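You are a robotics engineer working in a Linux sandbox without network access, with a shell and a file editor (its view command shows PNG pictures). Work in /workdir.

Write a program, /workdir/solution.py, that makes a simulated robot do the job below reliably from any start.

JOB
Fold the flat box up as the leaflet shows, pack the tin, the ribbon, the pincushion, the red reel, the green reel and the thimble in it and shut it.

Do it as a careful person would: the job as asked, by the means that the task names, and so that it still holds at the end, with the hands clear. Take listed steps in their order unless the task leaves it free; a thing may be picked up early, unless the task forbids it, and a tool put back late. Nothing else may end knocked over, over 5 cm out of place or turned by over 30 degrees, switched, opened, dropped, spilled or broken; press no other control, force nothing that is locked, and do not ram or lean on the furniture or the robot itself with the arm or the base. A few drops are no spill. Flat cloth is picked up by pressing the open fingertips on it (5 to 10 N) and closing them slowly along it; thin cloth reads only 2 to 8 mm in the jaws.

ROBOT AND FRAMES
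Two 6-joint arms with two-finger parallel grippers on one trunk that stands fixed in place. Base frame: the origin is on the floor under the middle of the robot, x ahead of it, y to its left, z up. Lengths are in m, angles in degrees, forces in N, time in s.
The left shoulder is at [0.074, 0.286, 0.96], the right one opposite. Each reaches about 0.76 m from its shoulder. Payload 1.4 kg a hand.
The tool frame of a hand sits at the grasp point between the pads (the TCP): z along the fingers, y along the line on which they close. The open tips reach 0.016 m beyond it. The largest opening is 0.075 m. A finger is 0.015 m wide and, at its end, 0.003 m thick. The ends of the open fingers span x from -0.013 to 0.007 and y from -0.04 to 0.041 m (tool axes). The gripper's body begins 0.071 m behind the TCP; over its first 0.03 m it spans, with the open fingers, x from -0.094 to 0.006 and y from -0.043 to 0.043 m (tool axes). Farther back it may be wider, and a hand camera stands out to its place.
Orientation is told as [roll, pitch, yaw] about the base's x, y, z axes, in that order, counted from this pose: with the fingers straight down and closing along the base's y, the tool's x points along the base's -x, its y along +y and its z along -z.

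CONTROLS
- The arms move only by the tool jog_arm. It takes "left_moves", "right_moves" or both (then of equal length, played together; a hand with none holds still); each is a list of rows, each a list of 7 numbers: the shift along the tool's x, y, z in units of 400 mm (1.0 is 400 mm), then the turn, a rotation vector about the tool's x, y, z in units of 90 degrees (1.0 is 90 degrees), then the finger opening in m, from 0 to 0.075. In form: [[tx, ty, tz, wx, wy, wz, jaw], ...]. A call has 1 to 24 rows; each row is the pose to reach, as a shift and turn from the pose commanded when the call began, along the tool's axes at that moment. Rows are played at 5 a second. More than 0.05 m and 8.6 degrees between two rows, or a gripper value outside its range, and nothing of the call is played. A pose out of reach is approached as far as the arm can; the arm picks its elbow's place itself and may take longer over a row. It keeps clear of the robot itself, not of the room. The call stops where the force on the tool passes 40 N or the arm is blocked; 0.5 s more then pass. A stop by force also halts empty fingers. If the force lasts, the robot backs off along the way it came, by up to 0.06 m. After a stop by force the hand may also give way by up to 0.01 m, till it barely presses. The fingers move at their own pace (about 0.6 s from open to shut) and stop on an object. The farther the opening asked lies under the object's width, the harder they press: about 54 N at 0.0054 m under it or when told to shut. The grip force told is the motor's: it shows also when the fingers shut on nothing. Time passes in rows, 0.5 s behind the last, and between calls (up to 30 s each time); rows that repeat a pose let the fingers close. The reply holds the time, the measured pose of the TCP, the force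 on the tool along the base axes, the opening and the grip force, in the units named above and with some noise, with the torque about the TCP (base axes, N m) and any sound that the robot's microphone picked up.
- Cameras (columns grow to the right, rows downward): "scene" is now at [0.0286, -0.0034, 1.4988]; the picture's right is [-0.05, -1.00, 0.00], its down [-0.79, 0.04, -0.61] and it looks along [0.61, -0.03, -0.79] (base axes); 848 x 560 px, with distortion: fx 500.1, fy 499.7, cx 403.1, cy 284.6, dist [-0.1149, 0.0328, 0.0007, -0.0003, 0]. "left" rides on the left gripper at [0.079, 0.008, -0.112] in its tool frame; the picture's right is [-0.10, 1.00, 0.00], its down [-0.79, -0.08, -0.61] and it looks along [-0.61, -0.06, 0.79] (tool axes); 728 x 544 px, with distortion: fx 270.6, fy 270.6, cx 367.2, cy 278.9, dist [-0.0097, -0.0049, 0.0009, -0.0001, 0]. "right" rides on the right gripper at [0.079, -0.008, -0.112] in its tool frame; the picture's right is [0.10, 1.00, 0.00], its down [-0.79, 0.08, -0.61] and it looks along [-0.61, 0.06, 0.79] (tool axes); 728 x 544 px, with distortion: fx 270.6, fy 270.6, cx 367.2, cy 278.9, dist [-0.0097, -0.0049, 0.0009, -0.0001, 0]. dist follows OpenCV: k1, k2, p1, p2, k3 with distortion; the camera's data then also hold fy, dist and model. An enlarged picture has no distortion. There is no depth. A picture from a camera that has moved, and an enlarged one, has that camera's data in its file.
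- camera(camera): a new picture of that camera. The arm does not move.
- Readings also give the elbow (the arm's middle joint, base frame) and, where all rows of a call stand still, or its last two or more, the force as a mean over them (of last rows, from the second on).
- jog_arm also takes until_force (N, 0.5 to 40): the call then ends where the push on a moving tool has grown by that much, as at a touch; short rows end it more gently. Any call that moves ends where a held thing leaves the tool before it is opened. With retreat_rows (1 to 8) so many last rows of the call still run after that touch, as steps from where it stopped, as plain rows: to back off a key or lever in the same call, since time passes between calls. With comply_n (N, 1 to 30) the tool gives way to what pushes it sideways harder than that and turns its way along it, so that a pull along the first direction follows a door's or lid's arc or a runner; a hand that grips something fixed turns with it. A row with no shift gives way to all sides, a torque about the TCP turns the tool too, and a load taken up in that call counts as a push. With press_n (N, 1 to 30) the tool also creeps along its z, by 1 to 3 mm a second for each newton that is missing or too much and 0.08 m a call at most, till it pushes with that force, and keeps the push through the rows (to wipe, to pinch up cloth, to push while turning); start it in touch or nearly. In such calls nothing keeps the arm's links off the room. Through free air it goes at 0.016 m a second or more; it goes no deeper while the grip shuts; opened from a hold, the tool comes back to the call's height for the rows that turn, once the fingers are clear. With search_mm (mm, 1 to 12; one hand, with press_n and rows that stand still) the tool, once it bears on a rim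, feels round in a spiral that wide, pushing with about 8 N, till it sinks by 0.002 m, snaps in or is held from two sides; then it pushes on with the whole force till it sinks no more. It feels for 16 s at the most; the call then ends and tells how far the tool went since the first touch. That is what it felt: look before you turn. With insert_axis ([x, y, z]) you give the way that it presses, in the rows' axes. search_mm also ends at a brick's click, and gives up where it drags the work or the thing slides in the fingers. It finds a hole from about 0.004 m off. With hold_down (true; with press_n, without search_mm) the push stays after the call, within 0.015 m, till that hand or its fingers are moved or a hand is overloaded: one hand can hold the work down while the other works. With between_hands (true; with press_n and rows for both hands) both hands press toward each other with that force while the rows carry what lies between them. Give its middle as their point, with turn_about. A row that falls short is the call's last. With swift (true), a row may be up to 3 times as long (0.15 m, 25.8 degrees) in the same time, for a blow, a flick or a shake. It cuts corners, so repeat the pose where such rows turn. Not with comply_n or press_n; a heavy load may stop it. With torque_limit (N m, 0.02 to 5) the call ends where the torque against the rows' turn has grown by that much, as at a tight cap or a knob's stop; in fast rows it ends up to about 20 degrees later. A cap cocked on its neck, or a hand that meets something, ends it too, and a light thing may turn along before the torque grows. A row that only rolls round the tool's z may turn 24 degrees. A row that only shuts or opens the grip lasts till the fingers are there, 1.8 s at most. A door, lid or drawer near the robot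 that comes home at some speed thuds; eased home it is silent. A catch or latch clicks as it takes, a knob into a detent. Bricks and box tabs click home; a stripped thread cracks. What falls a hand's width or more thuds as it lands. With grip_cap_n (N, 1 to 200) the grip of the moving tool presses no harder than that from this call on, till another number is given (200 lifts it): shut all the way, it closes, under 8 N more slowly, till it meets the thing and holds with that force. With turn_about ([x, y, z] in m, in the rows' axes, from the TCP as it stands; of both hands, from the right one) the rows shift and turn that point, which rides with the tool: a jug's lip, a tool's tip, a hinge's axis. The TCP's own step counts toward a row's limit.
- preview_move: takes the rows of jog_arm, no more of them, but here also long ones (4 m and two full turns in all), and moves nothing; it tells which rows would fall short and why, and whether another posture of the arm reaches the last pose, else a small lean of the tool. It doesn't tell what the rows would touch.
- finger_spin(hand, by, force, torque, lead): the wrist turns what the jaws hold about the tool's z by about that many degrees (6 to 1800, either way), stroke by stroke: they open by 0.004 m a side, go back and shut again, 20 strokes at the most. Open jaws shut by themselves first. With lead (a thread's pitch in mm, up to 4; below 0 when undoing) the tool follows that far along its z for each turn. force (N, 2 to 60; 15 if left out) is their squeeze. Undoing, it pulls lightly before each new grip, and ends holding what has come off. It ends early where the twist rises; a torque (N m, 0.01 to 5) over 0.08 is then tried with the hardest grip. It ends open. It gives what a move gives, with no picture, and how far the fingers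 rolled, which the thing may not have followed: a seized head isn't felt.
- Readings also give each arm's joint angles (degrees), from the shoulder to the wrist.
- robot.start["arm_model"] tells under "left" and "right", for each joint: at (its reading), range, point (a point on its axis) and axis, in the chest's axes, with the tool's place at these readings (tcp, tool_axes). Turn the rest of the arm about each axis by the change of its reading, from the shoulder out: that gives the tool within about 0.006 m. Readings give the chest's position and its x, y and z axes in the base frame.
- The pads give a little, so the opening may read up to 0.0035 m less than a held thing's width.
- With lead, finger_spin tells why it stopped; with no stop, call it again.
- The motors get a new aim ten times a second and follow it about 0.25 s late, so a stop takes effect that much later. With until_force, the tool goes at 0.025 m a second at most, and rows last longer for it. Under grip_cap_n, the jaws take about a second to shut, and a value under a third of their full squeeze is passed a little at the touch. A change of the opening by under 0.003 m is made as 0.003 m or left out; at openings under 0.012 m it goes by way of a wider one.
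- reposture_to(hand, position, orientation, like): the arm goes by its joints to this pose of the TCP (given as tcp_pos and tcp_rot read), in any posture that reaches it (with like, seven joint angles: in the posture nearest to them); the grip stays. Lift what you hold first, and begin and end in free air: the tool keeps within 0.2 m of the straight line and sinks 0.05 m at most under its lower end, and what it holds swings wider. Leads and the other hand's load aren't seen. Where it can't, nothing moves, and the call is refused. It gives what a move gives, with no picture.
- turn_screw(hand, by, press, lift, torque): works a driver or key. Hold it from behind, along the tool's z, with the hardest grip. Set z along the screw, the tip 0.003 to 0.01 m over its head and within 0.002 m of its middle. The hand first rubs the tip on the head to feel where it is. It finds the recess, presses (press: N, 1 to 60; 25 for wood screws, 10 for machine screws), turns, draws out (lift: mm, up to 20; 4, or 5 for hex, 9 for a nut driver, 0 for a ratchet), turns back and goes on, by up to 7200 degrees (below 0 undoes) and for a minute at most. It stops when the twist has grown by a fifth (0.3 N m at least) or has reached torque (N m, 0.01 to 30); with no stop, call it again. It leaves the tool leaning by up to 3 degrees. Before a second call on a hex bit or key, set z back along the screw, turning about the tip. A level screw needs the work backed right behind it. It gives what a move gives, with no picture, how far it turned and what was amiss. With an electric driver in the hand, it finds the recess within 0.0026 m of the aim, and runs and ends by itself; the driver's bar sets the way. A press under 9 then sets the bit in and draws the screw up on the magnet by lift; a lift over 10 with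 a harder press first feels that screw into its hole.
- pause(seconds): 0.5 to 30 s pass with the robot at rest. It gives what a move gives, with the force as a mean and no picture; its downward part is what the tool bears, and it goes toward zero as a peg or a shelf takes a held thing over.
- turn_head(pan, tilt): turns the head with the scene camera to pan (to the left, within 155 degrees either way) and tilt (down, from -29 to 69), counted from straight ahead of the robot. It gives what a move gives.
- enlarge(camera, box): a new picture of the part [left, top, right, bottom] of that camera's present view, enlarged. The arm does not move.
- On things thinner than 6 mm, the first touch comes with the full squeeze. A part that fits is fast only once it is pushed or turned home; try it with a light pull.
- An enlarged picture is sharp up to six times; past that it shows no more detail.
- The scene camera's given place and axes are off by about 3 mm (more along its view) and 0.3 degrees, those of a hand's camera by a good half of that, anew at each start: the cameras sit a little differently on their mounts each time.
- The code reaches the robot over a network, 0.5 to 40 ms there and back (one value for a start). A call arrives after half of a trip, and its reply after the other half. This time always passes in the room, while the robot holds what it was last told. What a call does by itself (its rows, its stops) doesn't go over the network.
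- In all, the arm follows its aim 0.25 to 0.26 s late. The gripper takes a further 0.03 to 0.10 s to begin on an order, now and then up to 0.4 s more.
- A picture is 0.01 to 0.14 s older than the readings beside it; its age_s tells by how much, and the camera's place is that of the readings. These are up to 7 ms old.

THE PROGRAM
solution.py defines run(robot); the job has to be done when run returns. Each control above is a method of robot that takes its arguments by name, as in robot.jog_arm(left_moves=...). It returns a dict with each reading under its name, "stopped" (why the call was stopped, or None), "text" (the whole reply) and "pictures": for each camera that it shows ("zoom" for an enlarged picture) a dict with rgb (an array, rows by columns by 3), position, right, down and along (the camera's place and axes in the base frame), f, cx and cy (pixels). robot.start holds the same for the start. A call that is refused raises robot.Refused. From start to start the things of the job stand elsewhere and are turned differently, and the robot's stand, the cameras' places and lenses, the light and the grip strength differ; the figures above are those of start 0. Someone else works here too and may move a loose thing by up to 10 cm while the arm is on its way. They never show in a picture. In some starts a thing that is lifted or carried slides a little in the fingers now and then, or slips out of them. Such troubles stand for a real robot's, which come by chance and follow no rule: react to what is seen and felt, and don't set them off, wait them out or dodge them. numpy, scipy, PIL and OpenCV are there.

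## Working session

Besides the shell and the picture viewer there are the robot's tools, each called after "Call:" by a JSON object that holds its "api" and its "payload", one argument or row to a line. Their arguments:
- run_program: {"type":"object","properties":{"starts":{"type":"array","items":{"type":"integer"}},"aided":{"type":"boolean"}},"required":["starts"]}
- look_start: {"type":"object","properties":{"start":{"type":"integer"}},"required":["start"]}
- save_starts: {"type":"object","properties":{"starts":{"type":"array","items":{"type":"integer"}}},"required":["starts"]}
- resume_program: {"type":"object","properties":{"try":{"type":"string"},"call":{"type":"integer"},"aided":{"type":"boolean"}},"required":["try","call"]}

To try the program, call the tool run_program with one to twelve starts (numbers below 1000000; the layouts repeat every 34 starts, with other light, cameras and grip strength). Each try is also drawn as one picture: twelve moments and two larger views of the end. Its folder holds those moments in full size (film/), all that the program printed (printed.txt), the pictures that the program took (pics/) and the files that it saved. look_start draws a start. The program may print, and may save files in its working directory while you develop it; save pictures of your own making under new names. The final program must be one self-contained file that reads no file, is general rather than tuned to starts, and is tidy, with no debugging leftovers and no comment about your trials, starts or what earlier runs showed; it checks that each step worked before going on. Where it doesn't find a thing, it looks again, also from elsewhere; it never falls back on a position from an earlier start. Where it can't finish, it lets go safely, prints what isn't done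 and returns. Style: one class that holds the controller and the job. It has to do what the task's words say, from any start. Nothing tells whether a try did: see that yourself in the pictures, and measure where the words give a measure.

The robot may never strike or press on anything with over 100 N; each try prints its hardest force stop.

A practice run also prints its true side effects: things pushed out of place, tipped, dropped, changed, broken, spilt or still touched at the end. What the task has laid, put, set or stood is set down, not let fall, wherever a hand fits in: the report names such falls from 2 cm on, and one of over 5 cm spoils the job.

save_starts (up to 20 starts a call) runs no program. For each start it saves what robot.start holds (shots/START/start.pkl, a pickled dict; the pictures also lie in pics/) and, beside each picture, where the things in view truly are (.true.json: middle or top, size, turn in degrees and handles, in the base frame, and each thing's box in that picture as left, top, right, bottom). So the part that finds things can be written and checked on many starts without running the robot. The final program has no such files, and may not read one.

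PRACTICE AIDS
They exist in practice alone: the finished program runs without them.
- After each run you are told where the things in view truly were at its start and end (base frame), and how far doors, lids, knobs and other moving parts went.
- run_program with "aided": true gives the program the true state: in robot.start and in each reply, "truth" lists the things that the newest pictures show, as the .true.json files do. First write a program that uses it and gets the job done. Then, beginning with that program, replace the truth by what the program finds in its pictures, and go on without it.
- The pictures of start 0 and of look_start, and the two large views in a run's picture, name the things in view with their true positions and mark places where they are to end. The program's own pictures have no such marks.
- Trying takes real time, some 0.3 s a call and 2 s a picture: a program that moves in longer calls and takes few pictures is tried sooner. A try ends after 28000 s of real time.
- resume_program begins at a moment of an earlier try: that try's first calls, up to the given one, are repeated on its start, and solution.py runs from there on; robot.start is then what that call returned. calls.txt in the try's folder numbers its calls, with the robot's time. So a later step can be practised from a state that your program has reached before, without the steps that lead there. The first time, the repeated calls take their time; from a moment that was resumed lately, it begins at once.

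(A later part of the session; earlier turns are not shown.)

```bash
cd /workdir && sed -n 1,290p p4_job.py
```

```text
    # ---------------------------------------------------------------- trying and checking

    def let_go(self):
        """Frees both hands from whatever they touch, backing out along the fingers."""
        for hand in HANDS:
            try:
                self.unload(hand)
                if hand == RIGHT and self.held:
                    self.put_back()
                if self.jaw[hand] < self.width(hand) - 1:
                    self.grip(hand, self.width(hand) + 16)
                if self.aim(hand)[2, 3] < 100:
                    self.move(hand, key(self.over(self.aim(hand) @ shift(z=-45), 0)), slack=25)
            except Failed as trouble:
                print(f'letting go: {trouble}')

    def inspect(self, ranges=None):
        """Steps back with both hands and surveys the box."""
        for hand in HANDS:
            self.unload(hand)
        middle = shift(*np.clip(self.box[:3, 3], (350, 60, 0), (460, 240, 999)))
        for hand in HANDS:
            self.look_from(hand, middle @ WATCH[hand])
        self.survey(HANDS, ranges or {})

    def succeeds(self, task, step, *arguments):
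        """Runs a step; if it fails, says why and frees the hands."""
        try:
            step(*arguments)
            return True
        except Failed as trouble:
            print(f'{task}: {trouble}')
            if isinstance(trouble, Slipped):
                self.held = None
            self.let_go()
            return False

    def attempt(self, task, done, action, check, tries=5):
        """Repeats an action, which is told the number of the try, until the check shows the task done."""
        for count in range(tries):
            if done():
                return
            self.succeeds(task, action, count)
            if not any(self.succeeds(task, check) for _ in range(3)):
                raise Failed(f'{task} could not be checked')
        if not done():
            raise Failed(f'{task} did not work')

    def get_bearings(self):
        """Finds the blank and the table, and from views of the blank how far the arms are off their readings."""
        for hand in HANDS:
            self.relax(hand)
        self.call('turn_head', pan=6, tilt=60)
        for hand in HANDS:
            self.park(hand)
        for _ in range(3):
            self.overview = self.look(SCENE)
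            self.search(self.overview, 270, np.arange(-180, 180, 4))
            self.survey((), {})
            views = []
            for hand in HANDS:
                for target in GAUGE[hand]:
                    self.look_from(hand, target)
                    views.append(self.look(hand))
                self.park(hand)
            if self.conflicts(self.look(SCENE)) < 6:
                for index, view in enumerate(views):
                    self.fit([view], (48, 36, 24, 14, 8, 4, 4)[2 * bool(index % len(GAUGE[LEFT])):])
                self.measure_table()
                return self.choose_places()
        raise Failed('the blank does not lie still')

    def choose_places(self):
        """Where the box is to lie: its x for work on its far side, on its near side, for tipping it over its near
        side, which then has to lie on the table, and for the rest; and its y for work on the tray and on the lid."""
        self.middle = max(390, self.edge + 95)
        self.far = min(self.middle, self.leaflet - 185, max(400, self.edge + 70))
        self.near = max(self.middle, min(404, self.leaflet - 145))
        self.inside = max(self.near, self.edge + 144)
        self.tray_y, self.lid_y = np.array([226, 100]) - (self.middle - 390) * np.array([0.6, 1])

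    # ---------------------------------------------------------------- handling card

    def hold(self, x, y, force, heading, least, roll):
        """Presses the card on the table with the shut right fingers, which point toward the heading."""
        for lean in range(least, 56, 5):
            target = slanted((x, y, CARD), heading, lean, roll)
            target = shift(z=bulge(target[:3, :3], -Z)) @ target
            if self.reaches(RIGHT, shift(*level(heading) * 15) @ target):
                break
        self.descend(RIGHT, shift(z=14) @ target, 0)
        self.settle(RIGHT, 3)
        self.move(RIGHT, key(target, rows=3), key(target, force=-Z * force, rows=4))

    def pinch(self, hand, target, jaw=50, thick=CARD):
        """Takes a standing panel by its faces from above."""
        self.descend(hand, target, jaw, 85)
        self.settle(hand, 2.5)
        width = self.grip(hand, 0)
        if not thick - 2.5 < width < thick + 3.5:
            raise Failed(f'the {hand} hand holds {width:.1f} mm instead of the card')

    def release(self, hand, jaw=30):
        """Lets go of a standing panel."""
        self.unload(hand)
        self.grip(hand, jaw)
        self.rise(hand, 45)

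    def lift_edge(self, crease, out, width, push, lean, camera=Y):
        """Raises a panel from the table: one left finger presses on its edge and takes it up by friction."""
        def at(angle, inward, down=0, clear=ZERO, rows=1):
            along, normal = swung(out, angle)
            tip = crease + (Z - normal) * CARD / 2 + along * width - Z * ramp(angle, 28, 0, 48, 8, 72, 16)
            force = normal * ramp(angle, 0, 0, 10, 2.5, 30, 2) - out * inward - Z * down
            return one_finger(tip + clear, out, lean, 50, force, 0, rows, camera)
        self.descend(LEFT, *at(0, 0, clear=8 * out + 12 * Z)[:2])
        self.settle(LEFT)
        pressing = self.load[RIGHT][2] * Z
        self.move(RIGHT, key(self.aim(RIGHT), force=pressing + push / 3 * out, rows=2), rest=0)
        self.move(LEFT, at(0, 0, 10, 5 * out, 4), at(0, 0, 5, 5 * out), at(0, 6.5, 5, rows=4), at(0, 6.5, 12, rows=3))
        self.move(LEFT, at(0, push, rows=3), *[at(angle, push * ramp(angle, 44, 1, 66, 0.4))
                                               for angle in (3, 7, 12, 18, 24, 30, 36, 42, 48, 54, 60, 66)])
        self.show('lift')  # DEV
        self.move(LEFT, at(50, 0, clear=10 * out + 5 * Z, rows=5))

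    def tip_up(self, hand, holder, sign, degrees):
        """Tips what the hand has pinched over one side of the base, where the holder keeps a panel flat."""
        arc = [key(turn(Y, sign * angle, sign * SIDE * X) @ self.aim(hand)) for angle in np.linspace(0, degrees, 10)]
        self.move(hand, *arc, rest=12)
        self.show('tipped', hand)  # DEV
        self.move(hand, *arc[:-4:-1], rest=0)
        self.move(holder, key(self.aim(holder), rows=3), key(self.over(shift(x=20 * sign) @ self.aim(holder), 25)), rest=0)
        self.move(hand, *arc[-4::-1], rest=2)
        self.release(hand)

    def overfold(self, name, along_crease, width, last, hard=0, steep=0, tilt=25, camera=Y):
        """Pushes a partly raised panel far past upright, so that it springs back to about upright. The finger
        follows the edge's arc, with the force that the crease asks for; hard is added near the end. There the
        push turns downward by steep, so as not to slide off a narrow panel."""
        _, point, out, _ = PANELS[name]
        crease, angle = point + along_crease * np.abs(np.cross(Z, out)), np.clip(self.angles[name] - 2, 15, 50)
        first_depth = min(18, width * sin(angle) - ramp(angle, 15, 1, 22, 4))

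        def at(angle, force=0, clear=ZERO, rows=1):
            along, normal = swung(out, angle)
            depth = ramp(angle, 45, first_depth, 68, 19, 90, 17, 120, 14)
            tip = crease + (Z - normal) * CARD / 2 + along * width - depth * (Z if angle < 90 else along) + Z * 7 * sin(tilt)
            push = swung(out, angle + ramp(angle, 135, 0, 157, steep))[1] * force * ramp(angle, 15, 0.3, 70, 1)
            push -= out * (force > 0) * ramp(angle, 40, 4, 70, 0)
            return one_finger(tip + clear, out, ramp(angle, 70, 7, 110, 0), ramp(angle, 84, 50, 120, 30), push, tilt, rows, camera)
        self.descend(LEFT, *at(angle, 0, 12 * out + 18 * Z)[:2])
        self.settle(LEFT, 2.5)
        force, upright = 2.7, min(95, last - 15)
        self.move(LEFT, at(angle, 0, 8 * out + 2 * Z, 4), at(angle, rows=2), at(angle, force, rows=3),
                  *[at(a, force) for a in np.linspace(angle, upright, 14)])
        self.show('upright')  # DEV
        angle, steps = upright, ((112, 0.4), (128, 0.4), (142, 0.4 + hard / 2)) if last > 142 else ()
        for goal, more in (*steps, (last, 0.5 + hard / 2), (last, 0), (last, 0)):
            normal = swung(out, angle)[1]
            lag = (self.aim(LEFT) - self.where(LEFT))[:3, 3] @ normal
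            force = np.clip(force + more + np.clip(0.7 * lag / self.compliance(LEFT, normal), -3, 2.5), 1, 16)
            self.move(LEFT, *[at(a, force) for a in np.linspace(angle, goal, 4)[1:]], rest=2)
            angle = goal
        self.call('pause', seconds=2)
        self.show('over')  # DEV
        self.unload(LEFT)
        self.move(LEFT, *[at(a) for a in np.linspace(last, last * 0.6 - 18, 7)])

    def raise_panel(self, name, start, finish, last, least, wanted):
        """Starts a crease and folds it until it rests at the least angle or more."""
        def action(count):
            nonlocal last, pushed
            if self.angles[name] < 9:
                return start(count)
            if pushed and self.angles[name] > least - 22:
                last = min(168, last + min(7, (wanted - self.angles[name]) / 0.9))
            finish(last)
            pushed = True
        pushed = False
        self.attempt(f'folding the {name}', lambda: self.angles[name] >= least, action,
                     lambda: self.inspect({name: (0, 125), **{ear: (-54, 10) for ear in carried(name)[1:]}}), 9)

    # ---------------------------------------------------------------- moving the box

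    def assume(self, place):
        """Takes the box to have arrived at this pose."""
        self.belief[PLACE] = *place[:2, 3], self.box[2, 3], np.degrees(np.arctan2(place[1, 0], place[0, 0]))
        self.adopt(self.belief)

    def press_points(self, motions):
        """Where on the flat card the hands can press all through these motions; only the left one if need be."""
        flat = {name: frame for name, frame in self.panels().items() if frame[2, 2] > cos(5)}
        points = apply(self.box, grid(np.array([0, 50, CARD]), 240, 10).reshape(-1, 3))
        slid = apply(inverse(motions[len(motions) * 3 // 4]) @ motions[-1], points)
        above = self.box[:3, 3] + 1e5 * Z
        points = points[np.all([covered(flat, above, where + 14 * level(heading) - above)
                                for where in (points, slid) for heading in range(0, 360, 60)], axis=0)]
        paths = np.array([apply(motion, points) for motion in motions])
        margins = [np.minimum(paths[..., 0] - max(310, self.edge + 20),
                              reach - np.linalg.norm((paths - self.chain[hand]['points'][0])[..., :2], axis=2)).min(0)
                   for hand, reach in ((LEFT, 520), (RIGHT, 600))]
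        apart = (paths[:, :, None, 1] - paths[:, None, :, 1]).min(0) - 190
        both = np.minimum(np.minimum.outer(*margins), apart / 3)
        if both.max() > 0:
            return points[list(np.unravel_index(both.argmax(), both.shape))]
        middle = np.linalg.norm(points - apply(self.box, 50 * Y), axis=1)
        return points[[(np.minimum(margins[0], 0) * 9 - middle).argmax()]]

    def drag(self, goal, stroke):
        """Presses on the flat blank and slides it toward the goal. The card follows the fingers only in part."""
        start, end = self.box @ shift(y=50), goal @ shift(y=50)
        end = blend(start, end, 1 / stages(start, end, stroke, 0.3 * stroke))
        for reached in [blend(start, end, share) for share in (1, 0.7, 0.45)] + [pose(end[:3, 3], start[:3, :3])]:
            count = max(4, stages(start, reached, 9, 3))
            motions = [blend(start, reached, share) @ inverse(start) for share in np.linspace(0, 1.25, count + 1)]
            points = self.press_points(motions)
            if len(points) == 2:
                break
        plans = {}
        for hand, point, heading in zip(HANDS, points, (-45, 55)):
            path = apply(inverse(self.box), [apply(motion, point) for motion in motions])
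            heading, lean = heading - self.belief[PLACE][3], 28
            while lean < 50 and not self.reaches(hand, *[slanted(tip, heading, lean) for tip in path[[0, count // 2, -1]]]):
                lean, heading = lean + 3, heading + 5 * (hand == RIGHT)
            first = slanted(bulge(slanted(ZERO, 0, lean)[:3, :3], -Z) * Z, heading, lean)
            self.travel(hand, shift(*path[0] + 14 * Z) @ first, 0)
            self.settle(hand, 3)
            self.move(hand, key(shift(*path[0]) @ first, rows=3), key(shift(*path[0]) @ first, force=-9 * Z, rows=3))
            pulls = np.diff(path, axis=0)
            plans[hand] = self.plan(hand, [key(shift(*tip) @ first, force=4 * pull / max(1, np.linalg.norm(pull)) - 9 * Z)
                                           for tip, pull in zip(path[1:], pulls)], 48)
        self.play({hand: rows + rows[-1:] * 2 for hand, rows in plans.items()})
        self.show('dragged', None)  # DEV
        self.assume(reached @ shift(y=-50))

    def side_grip(self):
        """The pose that holds the far side wall."""
        return slanted(SIDE * X + swung(X, self.angles['far side'])[0] * 30 + 20 * Y, -90, 28)

    def carry(self, hand, goal):
        """Takes the pinched box to the goal, just clear of the table."""
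        grip, motion = self.aim(hand), inverse(self.box) @ goal
        self.move(hand, key(shift(z=4) @ grip), key(shift(z=4) @ motion @ grip), key(motion @ grip))
        self.assume(goal)
        self.release(hand)

    def bring(self, x, y, slack=1):
        """Brings the box to this place, square to the robot."""
        goal = shift(x, y, self.box[2, 3])

        def action(count):
            if self.angles['far side'] < 60:
                self.drag(goal, (175, 175, 90)[count % 3])
            elif self.angles['front'] < 60:
                self.pinch(LEFT, self.side_grip())
                self.carry(LEFT, goal)
            else:
                grips = [slanted((-15, -63, 28), 0, lean) for lean in (15, 22, 30, 38)]
                reached = [grip for grip in grips if self.reaches(RIGHT, shift(z=20) @ grip, inverse(self.box) @ goal @ grip)]
                self.pinch(RIGHT, (reached or grips[-1:])[0], 40, 9.8)
                self.carry(RIGHT, goal)

        def done():
            return np.all(np.abs(self.belief[PLACE] - (x, y, TABLE, 0)) / slack < (14, 17, 99, 6))
        self.attempt('placing the box', done, action, self.inspect, 9)

    # ---------------------------------------------------------------- the side walls and their ears

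    def fold_side(self, sign):
        def hold():
            self.hold(*((-30, -45, 21, 88, 40, -70) if sign > 0 else (22, -45, 22, 92, 45, 50)))

        def start(count):
            self.bring(x if sign > 0 else self.inside, self.tray_y)
            if sign < 0 and count % 3 < 2:
                self.hold(-113, -35, 16, 99, 45, 58)
                self.pinch(LEFT, self.side_grip())
                self.tip_up(LEFT, RIGHT, sign, 47 + 2 * count)
            else:
                hold()
                along, lean = LIFTS[count % len(LIFTS) if sign > 0 else count // 3]
                self.lift_edge(np.array([sign * SIDE, along, 0]), sign * X, WALL, 7.5 + sign, lean)

        def finish(last):
            self.bring(x, self.tray_y)
            hold()
            self.overfold(name, 28, WALL, last, hard=5)
        name, x = ('far side', self.far) if sign > 0 else ('near side', self.near)
        self.raise_panel(name, start, finish, 149 + sign, 78, 90)
```

```bash
cd /workdir && sed -n 290,540p p4_job.py
```

```text
        self.raise_panel(name, start, finish, 149 + sign, 78, 90)

    def fold_ear(self, across, lengthwise, last=157):
        """Takes an ear from above and turns it until it lies almost against its side wall. An ear that is
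        left standing out would jam the wall that rises behind it."""
        side = 'far' if across > 0 else 'near'
        name = side + (' back ear' if lengthwise > 0 else ' front ear')
        hinge, axis = np.array([across * SIDE, lengthwise * EAR, 0]), across * lengthwise * Z
        reach, lean = (49, 12 * (lengthwise > 0)) if across > 0 else (45, 0)     # keeps the fingers' broad part off the side wall
        grip = tool(hinge + lengthwise * reach * Y + 32 * Z, leaning(-lengthwise * Y, lean), lengthwise * across * Y)

        def turned(angle, twist=0):
            return key(turn(axis, angle, hinge) @ grip, moment=axis * twist)

        def action(count):
            nonlocal folded_in
            self.bring(self.middle, self.tray_y)
            self.hold(10, -165, 17, 75, 51, 85)
            first = max(4, self.angles[name])
            tip = apply(folded(self.angles)[name], hinge + (across * 32, lengthwise * reach, CARD / 2))
            self.pinch(LEFT, pose(np.r_[tip[:2], 32], turned(first)[0][:3, :3]), 60)
            self.move(LEFT, *[turned(angle, 50 + 1.4 * angle) for angle in np.linspace(first + 4, last - 16, 18)], pace=32)
            self.correct(LEFT)
            self.move(LEFT, *[turned(angle, 50 + 1.4 * angle) for angle in (last - 10, last - 5, last)], rest=12)
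            self.show('ear')  # DEV
            held, lag = self.width(LEFT) > 0.5, np.linalg.norm((self.aim(LEFT) - self.where(LEFT))[:2, 3])
            self.unload(LEFT)
            self.move(LEFT, *[turned(angle) for angle in np.linspace(last, 88, 10)], pace=32)
            self.release(LEFT, 26)
            if held:
                folded_in = lag < 13 + 6 * count
                self.expect({name: 88 if folded_in else 80}, 5)
        folded_in = False
        self.attempt(f'folding the {name}', lambda: folded_in, action,
                     lambda: self.inspect({} if self.angles[name] > 70 else {name: (-45, 100)}))

    # ---------------------------------------------------------------- the front wall

    def roll_front(self):
        """The left hand lifts the box by an ear to let the right one under the front wall, and then holds it down.
        The right fingers raise the wall, roll the inner wall over and end astride both."""
        def at(y, z, lean, jaw, forward=0, upward=0, rows=1):
            hand = turn(X, lean) @ turn(Y, ramp(lean, 0, -28, 30, 0)) @ tool(ZERO, -Z, -X)
            tip, force = np.array([-45, y, z]), forward * Y + upward * Z
            middle = tip - hand[:3, 1] * jaw / 2
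            return key(shift(*middle) @ hand, jaw, force, np.cross(tip - middle, force), rows)
        ear = np.array([-48, EAR, 20])
        grip = slanted(ear, 0, 6)
        self.pinch(LEFT, grip, 44)
        if self.angles['front'] < 30:
            self.travel(RIGHT, *at(-200, 12, 47, 0)[:2])
            self.move(LEFT, key(shift(z=22) @ turn(X, -5, ear) @ grip, rows=5))
            self.move(RIGHT, at(-150, 12, 47, 0), at(-146, 46, 47, 0))
            self.move(LEFT, key(grip, rows=5), key(grip, force=-23 * Z - 3 * Y, rows=5))
            self.track(RIGHT, [at(-136, 54, 47, 0, 1, 2), at(-123, 63, 47, 0, 2, 2), at(-108, 74, 45, 10, 2, 1.5),
                               at(-91, 84, 42, 25, 3, 1), at(-74, 91, 38, 45, 3)], 5)
            self.show('up', RIGHT)  # DEV
            self.track(RIGHT, [at(-58, 96, 36, 58, 5, -1), at(-42, 92, 35, 64, 5, -2)], 2)
            self.settle(RIGHT, 9)
            self.track(RIGHT, [at(-30, 81, 35, 64, 3, -4), at(-25, 66, 35, 64, 2, -5)], 2)
        else:
            self.travel(RIGHT, *at(-120, 66, 35, 64)[:2])
            self.move(LEFT, key(grip, force=-23 * Z - 3 * Y, rows=5))
            self.track(RIGHT, [at(-90, 66, 35, 64, 2), at(-60, 68, 35, 64, 3), at(-40, 68, 35, 64, 4, -2),
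                               at(-25, 66, 35, 64, 2, -5)], 2)
        self.show('over', RIGHT)  # DEV
        if (self.aim(RIGHT) - self.where(RIGHT))[1, 3] > 15:
            raise Failed('the inner wall did not roll over')
        self.release(LEFT)
        self.move(LEFT, key(shift(x=40, y=140, z=110) @ self.aim(LEFT)), slack=30)
        for steps in ([at(-26, 52, 20, 62, 1, -6), at(-25, 40, 12, 56, 0, -6)], [at(-27, 28, 5, 50, 0, -5)],
                      [at(-34, 19, 0, 50, 0, -3)], [at(-37, 19, 0, 50, rows=2)]):
            with suppress(Slipped):     # the closing fingers touch the card and lose it again
                self.track(RIGHT, steps, 2)
        self.show('down', RIGHT)  # DEV
        self.unload(RIGHT)
        self.grip(RIGHT, 0)
        self.expect({'front': 90, 'top': 75, 'inner': 105}, 3)

    def clicked(self):
        return any('click' in sound for sound in self.sounds)

    def latch_front(self):
        """The right fingers, which squeeze the two walls, slide down them and so draw the tabs into their slots.
        Then the left ones push them home from the top."""
        self.show('squeezed', RIGHT)  # DEV
        if not 6 < self.width(RIGHT) < 13:
            raise Failed(f'the rolled wall is {self.width(RIGHT):.0f} mm thick')
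        self.grip(RIGHT, 0, 8)
        with suppress(Failed):
            self.move(RIGHT, key(shift(z=-4) @ self.aim(RIGHT), force=-20 * Z, rows=6), rest=3)
            self.show('drawn', RIGHT)  # DEV
            self.move(RIGHT, key(self.where(RIGHT), rows=3))
        self.release(RIGHT, OPEN)
        self.park(RIGHT)
        self.survey((), {'front': (42, 93)})
        if self.angles['front'] < 80:
            raise Failed('the front wall sprang back')
        for y, force in ((-60, 18), (-56, 26), (-63, 28)):
            top = slanted((0, y, 57), -90, 0)
            self.descend(LEFT, shift(z=12) @ top, 0)
            self.settle(LEFT, 2)
            self.move(LEFT, key(top, rows=3), key(top, force=-force * Z, rows=6), rest=3)
            self.show('pressed')  # DEV
            self.unload(LEFT)
            if self.clicked():
                return self.expect({'top': 87, 'inner': 93}, 2)

    def fold_front(self):
        def action(count):
            self.bring(self.middle, self.tray_y)
            if self.angles['front'] > 80:
                self.descend(RIGHT, slanted((-25, -60, 22), 0, 38), 44, 85)
                self.grip(RIGHT, 0)
            else:
                self.roll_front()
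            self.latch_front()

        def check():
            self.inspect({'front': (0, 100)} if self.clicked() else {'front': (0, 100), 'top': (0, 100), 'inner': (0, 110)})
        self.sounds.clear()
        self.attempt('folding the front wall', lambda: self.clicked() and self.angles['front'] > 80, action, check, 4)

    # ---------------------------------------------------------------- the lid

    def fold_wing(self, sign):
        def start(count):
            self.bring(self.middle if sign > 0 else max(x, self.inside - 8), self.lid_y)
            spot = slanted((sign * 108, 195, CARD), -90, 0)
            self.descend(LEFT, shift(z=12) @ spot, 0)
            self.settle(LEFT, 3)
            self.pinch(RIGHT, slanted((-32, -63, 33), 0, 45) if sign > 0 else slanted((15, -63, 26), 0, 15), 40, 9.8)
            self.move(LEFT, key(spot, rows=3), key(spot, force=-14 * Z, rows=4))
            self.tip_up(RIGHT, LEFT, sign, 43.5 - 3.5 * sign + 2 * min(count, 2))

        def finish(last):
            self.bring(x, self.lid_y)
            self.hold(*((-40, 160, 21, ramp(x, 350, 86, 390, 73), 46, -30) if sign > 0 else (26, 137, 22, 62, 40, 60)))
            self.overfold(name, 200, 45.6, last, steep=21)
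        name, x = ('far wing', self.far) if sign > 0 else ('near wing', self.near)
        self.raise_panel(name, start, finish, 157, 90, 98)

    def fold_flap(self):
        def hold():
            self.bring(self.middle, self.lid_y)
            self.hold(-33, 155, 23, 70, 46, -30)

        def start(count):
            hold()
            along, lean = LIFTS[count % len(LIFTS)]
            self.lift_edge(np.array([along, FLAP, 0]), Y, 44.6, 8, lean, -X)

        def finish(last):
            hold()
            self.overfold('flap', 8, 44.6, last, tilt=0, camera=-X)
        self.raise_panel('flap', start, finish, 121, 56, 66)

    def fold_back(self):
        """The right hand tips the tray to let the left one under the lid, and then holds it down."""
        def action(count):
            self.bring(self.middle, self.lid_y)
            grip = slanted((-10, -63, 22), 0, 15)
            self.pinch(RIGHT, grip, 44, 9.8)
            self.travel(LEFT, nudge(300, 22, 47)[0], 0)
            self.settle(LEFT, 3)
            self.move(RIGHT, key(turn(X, 12, -68 * Y) @ grip, rows=5))
            self.move(LEFT, nudge(218, 24, 47), nudge(212, 50, 47))
            self.move(RIGHT, key(grip, rows=4), key(grip, force=-12 * Z, moment=-250 * X, rows=3))
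            arc = []
            for angle in range(22, 93, 5):
                along, normal = swung(Y, angle)
                tip = BACK * Y + along * ramp(angle, 16, 153, 45, 150, 72, 100, 90, 46) - normal * 4
                arc.append(nudge(tip[1], tip[2], 47, normal * ramp(angle, 20, 1, 72, 2.5, 90, 6)))
            self.move(LEFT, *arc)
            self.call('pause', seconds=15)
            self.show('back', RIGHT)  # DEV
            self.move(LEFT, nudge(100, 60, 47), nudge(140, 80, 47), nudge(215, 80, 47), nudge(290, 110, 47))
            self.release(RIGHT, 40)
            self.expect({'back': 50}, 10)
        self.attempt('folding the back wall', lambda: self.angles['back'] > 27, action,
                     lambda: self.inspect({'back': (0, 80)}), 4)

    def tuck_lid(self, tuck):
        """One left finger brings the lid over and the other backs the box up. The right fingers first hold
        the front wall down, then bend the flap in."""
        hinge, jaw, rest = np.array([0, BACK, WALL + 1]), 73, self.angles['flap']

        def on_lid(angle, force=2.2, backing=0, clear=0):
            along, normal = swung(Y, angle)
            upper = hinge + along * ramp(angle, 90, 72, 130, 60, 150, 58, 169, 52) - normal * (2.5 + clear)
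            lean = min(49, np.degrees(np.arccos(np.clip((BACK + 3.5 + clear - upper[1]) / jaw, 0, 1))))
            half = (Y * cos(lean) - Z * sin(lean)) * jaw / 2
            return key(shift(*upper + half - 12 * X) @ nudge(0, 0, lean)[0], jaw, normal * force - Y * backing,
                       np.cross(half, -normal * force - Y * backing))

        def on_flap(angle, bend, clear=0):
            along, normal = swung(Y, angle + bend)
            tip = hinge + swung(Y, angle)[0] * (FLAP - LID) + along * 30 - normal * (3.5 + clear)
            return key(shift(*tip + 10 * X) @ nudge(0, 0, -48)[0], 0, normal * max(0, bend - rest) * 0.11)

        def both(path):
            self.together([on_lid(angle, ramp(bend, 66, 2.2, 86, 1.2, 106, 2.6), 0.085 * (bend - rest)) for angle, bend in path],
                          [on_flap(angle, bend) for angle, bend in path])

        def back_off():
            self.move(LEFT, *[on_lid(angle, 0, 0, 6) for angle in np.linspace(155, 72, 10)], key(shift(y=90, z=-20) @ on_lid(72)[0]))
        self.descend(RIGHT, nudge(-58, 70, -50)[0], 0)
        self.settle(RIGHT)
        self.move(RIGHT, nudge(-58, 57, -50, rows=2), nudge(-58, 57, -50, -10 * Z + 2 * Y, rows=4))
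        self.travel(LEFT, shift(y=165, z=-48) @ on_lid(72)[0], jaw, 170)
        self.move(LEFT, key(shift(y=62, z=-42) @ on_lid(72)[0]), *[on_lid(angle) for angle in np.linspace(72, 141, 13)])
        self.move(RIGHT, nudge(-64, 66, -50, rows=4), nudge(-108, 90, -50), nudge(-98, 135, -48), on_flap(141, rest, 18))
        self.settle(RIGHT, 2.5)
        self.show('half', RIGHT)  # DEV
        self.move(RIGHT, on_flap(141, rest, 8))
        both(np.linspace((141, rest), (144, 86), 7))
        both(np.linspace((144, 86), (148, tuck), 7))
        self.correct(RIGHT)
        both(np.linspace((148, tuck), (154, tuck), 5))
        self.show('bent', RIGHT)  # DEV
        self.correct(RIGHT)
        both(np.linspace((154, tuck), (166, tuck - 4), 9))
        self.show('in', RIGHT)  # DEV
        if self.where(RIGHT)[1, 3] < FRONT + 4:
            self.move(RIGHT, nudge(-105, 105, -48, x=10))
            return back_off()
        self.together([on_lid(168, 3.5)[:3] + (5,)], [nudge(-78, 66, -48, rows=5)])
        self.move(RIGHT, nudge(-105, 105, -48, x=10))
        self.show('let go', RIGHT)  # DEV
        self.move(RIGHT, nudge(-47, 100, -48, x=10))
        self.settle(RIGHT, 2.5)
        self.move(RIGHT, nudge(-46, 80, -48, -2 * Z, 3, 10), nudge(-48, 55, -48, -7 * Z, 6, 10), rest=15)
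        self.show('pressed', RIGHT)  # DEV
        self.move(LEFT, key(shift(y=6, z=10) @ self.aim(LEFT), rows=4))
        self.unload(RIGHT)
        self.move(RIGHT, key(shift(z=15) @ self.aim(RIGHT), rows=4), key(shift(y=-60, z=60) @ self.aim(RIGHT)))
        back_off()
        self.expect({'back': 90, 'lid': 90, 'flap': 90}, 5)

    def shut(self):
        def action(count):
            self.bring(self.middle, self.lid_y)
            self.tuck_lid(min(113, 107 + 3 * count))
        self.attempt('shutting the lid', lambda: self.angles['back'] + self.angles['lid'] > 174, action,
                     lambda: self.inspect({'lid': (0, 100), 'back': (30, 100), 'flap': (30, 110)}), 4)
```

```bash
cd /workdir && cat p5_pack.py
```

```text
    # ---------------------------------------------------------------- the things

    def find_things(self):
        """Looks for the things not yet packed from the head, and for those it misses also from the right hand."""
        self.park(RIGHT)
        view, middle = self.close_up((190, -330, TABLE), (830, 200, TABLE + 30)), np.array([510, -70, TABLE])
        found = {name: self.spot(view, name, middle, 330) for name in THINGS if name not in self.packed}
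        for lookout in LOOKOUTS:
            if all(place is not None for place in found.values()):
                break
            self.look_from(RIGHT, lookout)
            view = self.look(RIGHT)
            found = {name: self.spot(view, name, middle + 70 * Y, 420) if place is None else place
                     for name, place in found.items()}
        self.places = {name: place for name, place in found.items() if place is not None}

    def others(self, name):
        """All things but this one, each with its place in the base frame."""
        places = {**self.places, **{other: apply(self.box, place) for other, place in self.packed.items()}}
        return [(THINGS[other], place) for other, place in places.items() if other != name]

    def in_tray(self, point):
        return np.all(np.abs(apply(inverse(self.box), point)[:2]) < (SIDE - 5, BACK - 8))

    def clearance(self, target, jaw, name):
        """How far the right hand at this pose of the base frame stays from the box, the table, the trunk,
        the leaflet and all things but the named one."""
        balls = hand_balls(jaw)
        centres, radii = apply(target, balls[:, :3]), balls[:, 3]
        card = np.vstack([apply(frame, SLABS[other][0]) for other, frame in self.panels().items()])
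        gaps = [np.linalg.norm(centres[:, None] - card, axis=2).min(1), np.where(balls[:, 2] < -30, centres[:, 2] - TABLE, 99)]
        ahead, above, kept = trunk_gaps(target, balls)
        gaps.append(np.hypot(np.maximum(ahead, 0), above) - kept + radii - 8)
        feet = centres - np.outer(centres[:, 2] - TABLE, (0.25, 0, 1))
        gaps.append(np.linalg.norm(feet[:, None] - self.easel, axis=2).min(1, initial=99) - 10 * (balls[:, 2] < -60))
        for item, place in self.others(name):
            x, y, z = (centres - place).T
            gaps.append(np.hypot(np.maximum(np.hypot(x, y) - item.radius, 0), np.maximum(z - item.height, 0)))
        return (np.min(gaps, axis=0) - radii).min()

    def approach(self, name, place, slants, swerve=0):
        """How the right hand best gets round the thing at this place: its pose (base frame), opening and slant.
        It comes from the shoulder, or that many degrees beside that if it can."""
        item, options = THINGS[name], []
        away = (place - self.chain[RIGHT]['points'][0])[:2]
        radial = np.degrees(np.arctan2(away[1], away[0]))
        for lean, short in slants:
            tip = place + Z * max(item.grasp, ramp(lean, 45, 0, 50, 8, 55, 17, 58, 26))
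            for heading in radial + np.arange(-120, 121, 10) if tip[2] - place[2] < item.height - 2 else ():
                target = slanted(tip - short * level(heading), heading, lean)
                poses = [target, off_trunk(shift(z=50) @ target), *[off_trunk(target @ shift(z=z)) for z in (-50, -25)]]
                if all(self.posture(RIGHT, frame)[1] < 3 for frame in poses[:2]):
                    for jaw in (min(OPEN, 2 * item.radius + 30), 2 * item.radius + 16):
                        room = min(self.clearance(frame, jaw, name) for frame in poses)
                        cost = 2 * short + abs(heading - radial - swerve) / (4 if swerve else 40) + abs(lean - 30) / 4 - jaw / 5
                        options.append((min(room, 10) + min(room, 3) * 3 - cost, SimpleNamespace(
                            pose=target, jaw=jaw, slant=(lean, 0), ahead=level(heading), short=short, room=room)))
        if not options:
            raise Failed(f'the {name} is out of reach')
        return max(options, key=lambda option: option[0])[1]

    def side_error(self, name, way):
        """How far beside its place the thing stands, as seen from the hand that is about to take it."""
        view, place = self.look(RIGHT), self.places[name]
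        seen = self.spot(view, name, place, 130)
        if seen is None:
            return ZERO
        eye = self.eye(view)[0][:3, 3]
        error = (eye + (seen - eye) * ((place - eye) @ way.ahead) / ((seen - eye) @ way.ahead) - place) * (1, 1, 0)
        if np.linalg.norm(error) > 16 or way.slant[0] <= 40 and abs((seen - place) @ way.ahead) > 26:
            raise Failed(f'the {name} has been moved')
        return error

    def pick(self, name, count):
        """Takes the thing up; tells the fingers' slant and their height on it."""
        if name not in self.places:
            raise Failed(f'the {name} is not to be seen')
        place, item = self.places[name], THINGS[name]
        way = self.approach(name, place, SLANTS, (0, 0, 0, 30, -30)[count % 5])
        self.travel(RIGHT, self.over(inverse(self.box) @ way.pose @ shift(z=-50), 0), way.jaw, 80)
        beyond = ramp(way.slant[0], 20, 1, 40, 4, 50, 12) + (0, 0, 7, -6)[count % 4]     # leaning fingers hold behind their tips
        error = self.side_error(name, way) + way.ahead * beyond
        for short in range(-way.short, 40):
            target = inverse(self.box) @ shift(*error - short * way.ahead) @ way.pose
            if self.reaches(RIGHT, target):
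                break
        self.move(RIGHT, *[key(self.over(target @ shift(z=z), 0), rows=2) for z in (-50, -25)],
                  key(shift(z=7) @ target, rows=4), rest=4)
        self.settle(RIGHT, 4)
        self.move(RIGHT, key(target, rows=3), rest=2)
        width = self.grip(RIGHT, 0, 18)
        self.show('picked', RIGHT)  # DEV
        if not (2 * item.radius - 5 - max(0, way.short + short - beyond / 2) if count < 3 else item.radius) < width < 2 * item.radius + 6:
            raise Failed(f'the fingers hold {width:.0f} mm instead of the {name}')
        grip = self.where(RIGHT)
        self.held = name, self.box @ grip
        self.rise(RIGHT, 68 if self.in_tray(place) else 40)
        return way.slant, grip[2, 3]

    def set_down(self, name, target):
        """Lowers the held thing to the pose, lets go and backs out."""
        self.move(RIGHT, key(shift(z=6) @ target, rows=5), key(target, force=-2.5 * Z, rows=4), rest=3, slack=25)
        self.show('set', RIGHT)  # DEV
        width = self.width(RIGHT)
        if width < THINGS[name].radius:
            raise Slipped(f'the {name} has slipped')
        self.held = None
        self.move(RIGHT, key(self.aim(RIGHT), rows=2))
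        self.grip(RIGHT, width + 8)
        self.move(RIGHT, key(self.over(self.aim(RIGHT) @ shift(z=-25), 8)), slack=25)
        self.rise(RIGHT, 40)

    def put_back(self):
        """Returns a thing that is still held to where it was taken."""
        (name, origin), self.held = self.held, None
        if self.grip(RIGHT, 0, 18) > THINGS[name].radius:
            self.travel(RIGHT, shift(z=35) @ inverse(self.box) @ origin, height=75, slack=60)
            self.set_down(name, inverse(self.box) @ origin)

    def free_place(self, name, cells, near, enough):
        """Of these points of the base frame, the one nearest to near that is far enough from the other things."""
        if not len(cells):
            raise Failed(f'there is no room for the {name}')
        gaps = np.min([np.linalg.norm((cells - place)[:, :2], axis=1) - item.radius - THINGS[name].radius
                       for item, place in self.others(name)] + [np.full(len(cells), enough)], axis=0)
        return np.r_[cells[(gaps * 12 - np.linalg.norm(cells - near, axis=1)).argmax(), :2], self.box[2, 3]]

    def shift_thing(self, name, slant, height, allowed):
        """Sets the held thing down at a free place of the table where the right hand works with ease."""
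        cells = self.cells[self.room > 45]
        distance = np.linalg.norm((cells - self.chain[RIGHT]['points'][0])[:, :2], axis=1)
        place = self.free_place(name, cells[(cells[:, 0] > 300) & (distance < ramp(slant[0], 0, 450, 30, 590)) & allowed(cells)], self.places[name], 50)
        target = inverse(self.box) @ self.approach(name, place, [slant]).pose
        target[2, 3] = height
        self.travel(RIGHT, shift(z=40) @ target, height=0)
        self.set_down(name, target)

    def clear_of_work(self, points, margin=0):
        """Whether things at these points are out of the way of the blank and of the hands that fold it."""
        x, y = points[..., 0], points[..., 1]
        goal = shift(self.far, self.tray_y, self.box[2, 3])
        card = np.vstack([apply(blend(self.box, goal, share), SLABS[name][0][::8]) for name in PANELS for share in (0, 0.3, 0.6, 1)])
        beside = y + margin < np.where((x > self.far - 190 - margin) & (x < self.near + 170 + margin), self.lid_y - 146, 0)
        return beside & (np.linalg.norm(points[..., None, :] - card, axis=-1).min(-1) > 42 + margin)

    def make_room(self):
        def in_the_way():
            return [name for name, place in self.places.items() if not self.clear_of_work(place)]

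        def action(count):
            name = min(in_the_way(), key=lambda name: self.places[name][0])
            tries[name] += 1
            self.shift_thing(name, *self.pick(name, tries[name]), lambda points: self.clear_of_work(points, 18))
        tries = dict.fromkeys(THINGS, -1)
        self.find_things()
        self.attempt('making room', lambda: not in_the_way(), action, self.find_things, 12)

    def slot(self, name):
        """The thing's place in the box, or the nearest one that the others leave free."""
        item, cells = THINGS[name], grid(ZERO, 60, 2).reshape(-1, 3)
        cells = cells[np.all(np.abs(cells[:, :2] - (0, 4)) <= np.subtract((66, 50), item.radius), axis=1)]
        return apply(inverse(self.box), self.free_place(name, apply(self.box, cells), apply(self.box, item.slot), 5))

    def stow(self, name, count):
        """Puts the thing in its slot; one that the hand only just reaches is first brought nearer."""
        slot, fallen = self.slot(name), name in self.places and self.in_tray(self.places[name])
        if fallen and (count > 3 or self.approach(name, self.places[name], SLANTS).room < -4):
            self.packed[name] = apply(inverse(self.box), self.places[name])
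            return
        slant, height = self.pick(name, count)
        target = slanted(slot + Z * (height + CARD * (not fallen)), THINGS[name].heading, slant[0] if fallen else min(slant[0], 30))
        if fallen:
            self.travel(RIGHT, shift(z=36) @ target, height=height + 68)
        elif slant in SLANTS[:2]:
            self.travel(RIGHT, shift(y=-150 - slot[1], z=38) @ target, height=0)
            self.glance(RIGHT)
            self.crossed.add(name)
            self.move(RIGHT, *[key(shift(y=y, z=z) @ target) for y, z in ((-120 - slot[1], 68), (0, 66), (0, 36))], rest=3)
        else:
            return self.shift_thing(name, slant, height, lambda points: points[:, 1] < self.lid_y - 150)
        self.settle(RIGHT, 3)
        self.set_down(name, target)
        self.packed[name] = slot

    def pack(self):
        def action(count):
            self.bring(self.middle, self.lid_y, 2.5)
            self.stow(name, count)

        def check():
            self.park(RIGHT)
            self.survey((), {})
            self.find_things()
            for fallen in self.crossed - set(self.places) - set(self.packed):
                self.packed[fallen] = THINGS[fallen].slot
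        self.bring(self.middle, self.lid_y)
        self.park(LEFT)
        check()
        for name in THINGS:
            self.attempt(f'packing the {name}', lambda: name in self.packed, action, check, 8)

    # ---------------------------------------------------------------- the job

    def steps(self):
        ears = [(across, lengthwise) for lengthwise in (1, -1) for across in (-1, 1)]
        return [('finding the blank', self.get_bearings), ('making room', self.make_room),
                ('placing the blank', lambda: self.bring(self.far, self.tray_y)),
                ('the far side', lambda: self.fold_side(1)), ('the near side', lambda: self.fold_side(-1)),
                ('the ears', lambda: [self.fold_ear(*ear) for ear in ears]), ('the front wall', self.fold_front),
                ('the far wing', lambda: self.fold_wing(1)), ('the near wing', lambda: self.fold_wing(-1)),
                ('the flap', self.fold_flap), ('the back wall', self.fold_back),
                ('packing', self.pack), ('shutting', self.shut)]

    def work(self):
        """Does the steps in their order, and ends with both hands clear whatever came of them."""
        steps = self.steps()
        try:
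            while steps:
                steps[0][1]()
                del steps[0]
        except Failed as trouble:
            print(f'{trouble}. Not done: {", ".join(name for name, _ in steps)}.')
            self.let_go()
        for hand in HANDS:
            try:
                self.park(hand, 170)
            except Failed as trouble:
                print(f'parking: {trouble}')
        if not steps:
            print('The box is folded, packed and shut.')


def run(robot):
    BoxPacker(robot).work()
```

```bash
cd /workdir && cat dev.py mk.py fin.py tmp/ed.py w.py; ls runs | tail -5
```

```text
import pickle, base64, time, zlib, builtins, traceback, copy
np.set_printoptions(precision=1, suppress=True, linewidth=200, legacy='1.25')
TRACE=[];OUT=[]
def say(*a): OUT.append(' '.join(map(str,a)))
def print(*a): say('!!',*[str(x)[:160] for x in a])
NAMES={'right side':'far side','left side':'near side','back wall':'back','front wall':'front','wall top':'top','inner wall':'inner','lid':'lid','lid flap':'flap','right lid wing':'far wing','left lid wing':'near wing'}
NAMES.update({f'{a} {e} ear':f'{b} {e} ear' for a,b in(('right','far'),('left','near')) for e in('back','front')})
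def short(n): return ''.join(w[0] for w in n.split()) if ' ' in n else n[:3]
def conv(b,S):
    if len(b)==len(DOUBT): return b.copy(),S.copy()
    i=np.r_[18:30,0:18,42:len(DOUBT)];B=np.zeros(len(DOUBT));B[i]=b;C=np.eye(len(DOUBT))*1e-4;C[np.ix_(i,i)]=S;return B,C
class Dev(BoxPacker):
    def __init__(s, robot):
        s.log=[];s.ckpt={};s.count=0;s.truth={};s.tally=[]
        if SAVED:
            s.__dict__.update(pickle.loads(zlib.decompress(base64.b64decode(SAVED))));s.robot=robot;s.state.update(robot.start);s.tally=[]
            b,s.spread=conv(s.belief,s.spread);s.adopt(b)
        else:
            BoxPacker.__init__(s, robot)
    def call(s, name, **k):
        t0=s.state['clock'];r=BoxPacker.call(s, name, **k);s.count+=1
        if name=='jog_arm' and not r.get('stopped') and 0<s.state['clock']-t0<len(k.get('left_moves') or k['right_moves'])*.2+.3: OUT.append('   SHORT %d %s'%(s.count,r['text'][:700].replace('\n',' | ')))
        if r.get('heard'): say('   heard',r['heard'],s.count)
        if r.get('stopped'): say('   stopped',r['stopped'],s.count)
        if name in('jog_arm','pause') and 'left' in s.goal and 'right' in s.goal:
            TRACE.append('%d %s '%(s.count,name[0])+' '.join(s.hand(h)+' q'+str(np.degrees(s.joints(h)).round().astype(int)).replace('  ',' ') for h in HANDS if h+'_moves' in k)+(' STOP' if r['stopped'] else ''))
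        if r.get('pictures') and name in('camera','enlarge'):
            s.truth.update({t['name'].replace('flat box ',''):dict(t,count=s.count) for t in r.get('truth') or []})
            s.log.append(dict(pic={a:b for a,b in list(r['pictures'].values())[0].items() if a!='rgb'},cam=k['camera'],truth=r.get('truth'),count=s.count,belief=s.belief.copy(),spread=s.spread.copy(),tints=dict(s.tints),state={a:b for a,b in s.state.items() if a not in('pictures','truth','text','arm_model')}))
        return r
    def restate(s,h):
        if 'left' in s.goal and 'right' in s.goal: say('   restate',s.hand(h))
        BoxPacker.restate(s,h)
    def mark(s, name):
        d={k:v for k,v in s.__dict__.items() if k not in('robot','log','ckpt')};d['state']={a:b for a,b in s.state.items() if a not in('pictures','truth','text')};d['sounds']=[]
        if 'overview' in d: o=d['overview']=copy.copy(s.overview);o.tint=o.evidence=o.contrast=o.debug=None;o.rgb=0*o.rgb
        s.ckpt[name]=(s.count,zlib.compress(pickle.dumps(d)));say('#',name,s.count,'t%.0f'%s.state['clock']);s.step=name
    def true(s,since): return {NAMES[n]:t['now'] for n,t in s.truth.items() if 'now' in t and t['count']>since}
    def off(s,since):
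        t=s.truth.get('flat box')
        return np.r_[apply(inverse(s.box),np.multiply(t['centre'],1000)),(t['yaw']-s.belief[PLACE][3]+180)%360-180,t['tilt']] if t and t['count']>since else None
    def hand(s,h):
        return '%s(%.0f,%.0f,%.1f) e(%.0f,%.0f,%.0f) w%.1f f(%.0f,%.0f,%.0f)'%(h[0],*s.where(h)[:3,3],*(s.where(h)-s.aim(h))[:3,3],s.width(h),*s.state[h+'_contact_force'])
    def show(s, tag, cam=LEFT):
        n=s.count
        if cam and SHOW: s.call('camera',camera=cam)
        o=s.off(n);say('  ',s.count,tag,*[s.hand(h) for h in([cam] if cam else HANDS)],*['%s=%.0f'%(short(k),v) for k,v in s.true(n).items() if abs(v-s.angles[k])>4],'' if o is None else 'box(%.0f,%.0f,%.0f y%.0f t%.0f)'%tuple(o))
    def survey(s,hands,ranges):
        n=s.count;v=BoxPacker.survey(s,hands,ranges);s.log[-1]['survey']=(len(v),ranges);T=s.true(n);o=s.off(n)
        bad=[k for k in T if abs(T[k]-s.angles[k])>12]
        say(' ',s.count,'S (%.0f,%.0f,%.1f)'%tuple(s.belief[PLACE][[0,1,3]]),'' if o is None else 'off(%.0f,%.0f,%.0f y%.1f)'%tuple(o[:4]),*['%s=%.0f/%.0f%s'%(short(k),a,T.get(k,np.nan),'??'*(k in bad)) for k,a in s.angles.items() if k in ranges or abs(a-T.get(k,a))>4],'c',[s.conflicts(x) for x in v])
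        if bad: s.tally.append('?'+','.join(map(short,bad)))
        if HELP:
            for k in bad: s.expect({k:T[k]},3)
        return v
    def glance(s,hand):
        n=s.count;b=s.belief[PLACE].copy();w=s.where(hand)[:3,3];BoxPacker.glance(s,hand);o=s.off(n);s.log[-1]['glance']=1
        say(' ',s.count,'g',hand[0],s.where(hand)[:3,3]-w,'' if o is None else 'off(%.0f,%.0f,%.0f y%.1f)'%tuple(o[:4]))
    def find_things(s):
        n=s.count;BoxPacker.find_things(s)
        say(' ',s.count,'things',*['%s%s'%(k[:3],None if k not in s.places else s.places[k][:2].round().astype(int) if k not in s.truth else (s.places[k]-np.multiply(s.truth[k]['centre'],1000))[:2].round().astype(int)) for k in THINGS if k not in s.packed],*['in:%s%s'%(k[:3],(turn(Z,-s.truth['flat box']['yaw'])[:3,:3]@np.subtract(s.truth[k]['centre'],s.truth['flat box']['centre'])*1000).round().astype(int)) for k in list(s.packed)[-1:] if k in s.truth and 'flat box' in s.truth])
    def approach(s,name,place,*a):
        w=BoxPacker.approach(s,name,place,*a);say('   way',name,place[:2].round(),w.slant,w.short,'jaw',w.jaw,'room %.0f'%w.room,'head %.0f'%np.degrees(np.arctan2(w.ahead[1],w.ahead[0])));return w
    def spot(s,view,name,centre,reach):
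        p=BoxPacker.spot(s,view,name,centre,reach)
        if reach==130: say('   seen',None if p is None else (p-centre)[:2])
        return p
    def attempt(s,task,done,action,check,tries=5):
        def act(c):
            say(' >',task,c,s.count)
            if c>(task.startswith('plac') or task.endswith(('side','wing','flap'))): s.tally.append(short(task.split(' the ')[-1])+str(c))
            if c>=MOST+4*task.startswith(('plac','mak')): raise KeyboardInterrupt(task)
            action(c)
        BoxPacker.attempt(s,task,done,act,check,tries)
    def get_bearings(s):
        BoxPacker.get_bearings(s);say('  edge %.0f leaflet %.0f far %.0f near %.0f'%(s.edge,s.leaflet,s.far,s.near),s.belief[12:30],s.off(0))
KEYS='bear room place far near ears front fw nw flap back pack shut'.split()
def run(robot):
    d=Dev(robot);t=time.time();end='done'
    try:
        go=START is None
        for name,step in (STEPS(d) if STEPS else zip(KEYS,[b for a,b in d.steps()])):
            go=go or name==START
            if go:
                d.mark(name)
                if name==STOP: break
                step()
        else: d.mark('end');[d.park(h,170) for h in HANDS];d.call('pause',seconds=30);d.show('late',SCENE and RIGHT)
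    except (Failed,KeyboardInterrupt) as e: end='FAILED '+str(e)[:120];say(end)
    except Exception: end=traceback.format_exc()[-700:];say(end)
    finally:
        open('dev.txt','w').write('\n'.join(OUT)+'\n');pickle.dump(TRACE,open('trace.pkl','wb'));pickle.dump(d.log,open('log.pkl','wb'));pickle.dump(d.ckpt,open('ckpt.pkl','wb'))
    builtins.print(d.step,end,*d.tally,'|',sum(o.startswith('!!') for o in OUT),'troubles, %d calls %.0f s'%(d.count,time.time()-t))
STEPS=None
# mk.py [run[:start] step [startstep]] [stop=name] [exp=file] [help=0] [show=0] [most=n]: builds solution.py; with run+step it embeds that checkpoint
import sys,glob,pickle,base64
a=[x for x in sys.argv[1:] if '=' not in x];o=dict(x.split('=') for x in sys.argv[1:] if '=' in x);saved=start=None
if a:
    r,_,n=a[0].partition(':');d=sorted(glob.glob(f'runs/{int(r):03d}_start{n or "*"}'))[0]
    n,b=pickle.load(open(d+'/ckpt.pkl','rb'))[a[1]];saved=base64.b64encode(b).decode();start=a[2] if len(a)>2 else a[1];print('resume',d[5:],n)
src=''.join(open(f).read() for f in('p1_head.py','p1b_pic.py','p2_arm.py','p3_see.py','p4_job.py','p5_pack.py','dev.py')+((o['exp']+'.py',) if 'exp' in o else ()))
open('solution.py','w').write(src+f'\nSAVED={saved!r}\nSTART={start!r}\nSTOP={o.get("stop")!r}\nHELP={o.get("help",1)}\nSHOW={o.get("show",1)}\nMOST={o.get("most",99)}\n')
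# builds the final solution.py
src=''.join(open(f).read() for f in('p1_head.py','p1b_pic.py','p2_arm.py','p3_see.py','p4_job.py','p5_pack.py'))
src=''.join(l for l in src.splitlines(True) if not l.rstrip().endswith('# DEV'))
import re
src=re.sub(r'\n{4,}','\n\n\n',src)
open('solution.py','w').write(src);compile(src,'s','exec');print(len(src.splitlines()),'lines')
def sub(f,a,b):
    s=open(f).read();assert s.count(a)==1,(f,a,s.count(a));open(f,'w').write(s.replace(a,b))
def between(f,a,b,new):
    s=open(f).read();i=s.index(a);j=s.index(b,i);open(f,'w').write(s[:i]+new+s[j:])
# w.py run[:start] cols width count... [-n no overlay] [-b belief before]: pictures of a try with the model drawn in
exec(open('vt.py').read())
G=Log(sys.argv[1]);O=[]
for a in sys.argv[4:]:
    if a[0]=='-': continue
    c=int(a.split('@')[0]);c=min(k for k in G.L if k>=c);v=G.view(c);last=min([k for k in G.L if k>=c and('survey' in G.L[k] or 'glance' in G.L[k])] or [c])
    G.before(c) if '-b' in sys.argv or last>c+2 else G.after(last)
    im=draw(G.K,v,f'{c} {v.camera}','-n' not in sys.argv)
    if '@' in a: x,y,r=map(int,a.split('@')[1].split(','));im=im[max(0,y-r*3//4):y+r*3//4,max(0,x-r):x+r]
    h,w=im.shape[:2];k=min(728/w,544/h);im=cv2.resize(im,None,fx=k,fy=k,interpolation=cv2.INTER_AREA if k<1 else cv2.INTER_CUBIC);T=np.zeros((544,728,3),np.uint8);T[:im.shape[0],:im.shape[1]]=im[:544,:728];O.append(T)
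montage(O,'tmp/m1.png',int(sys.argv[2]),int(sys.argv[3]))
075_start111
075_start113
075_start115
075_start118
075_start120
```

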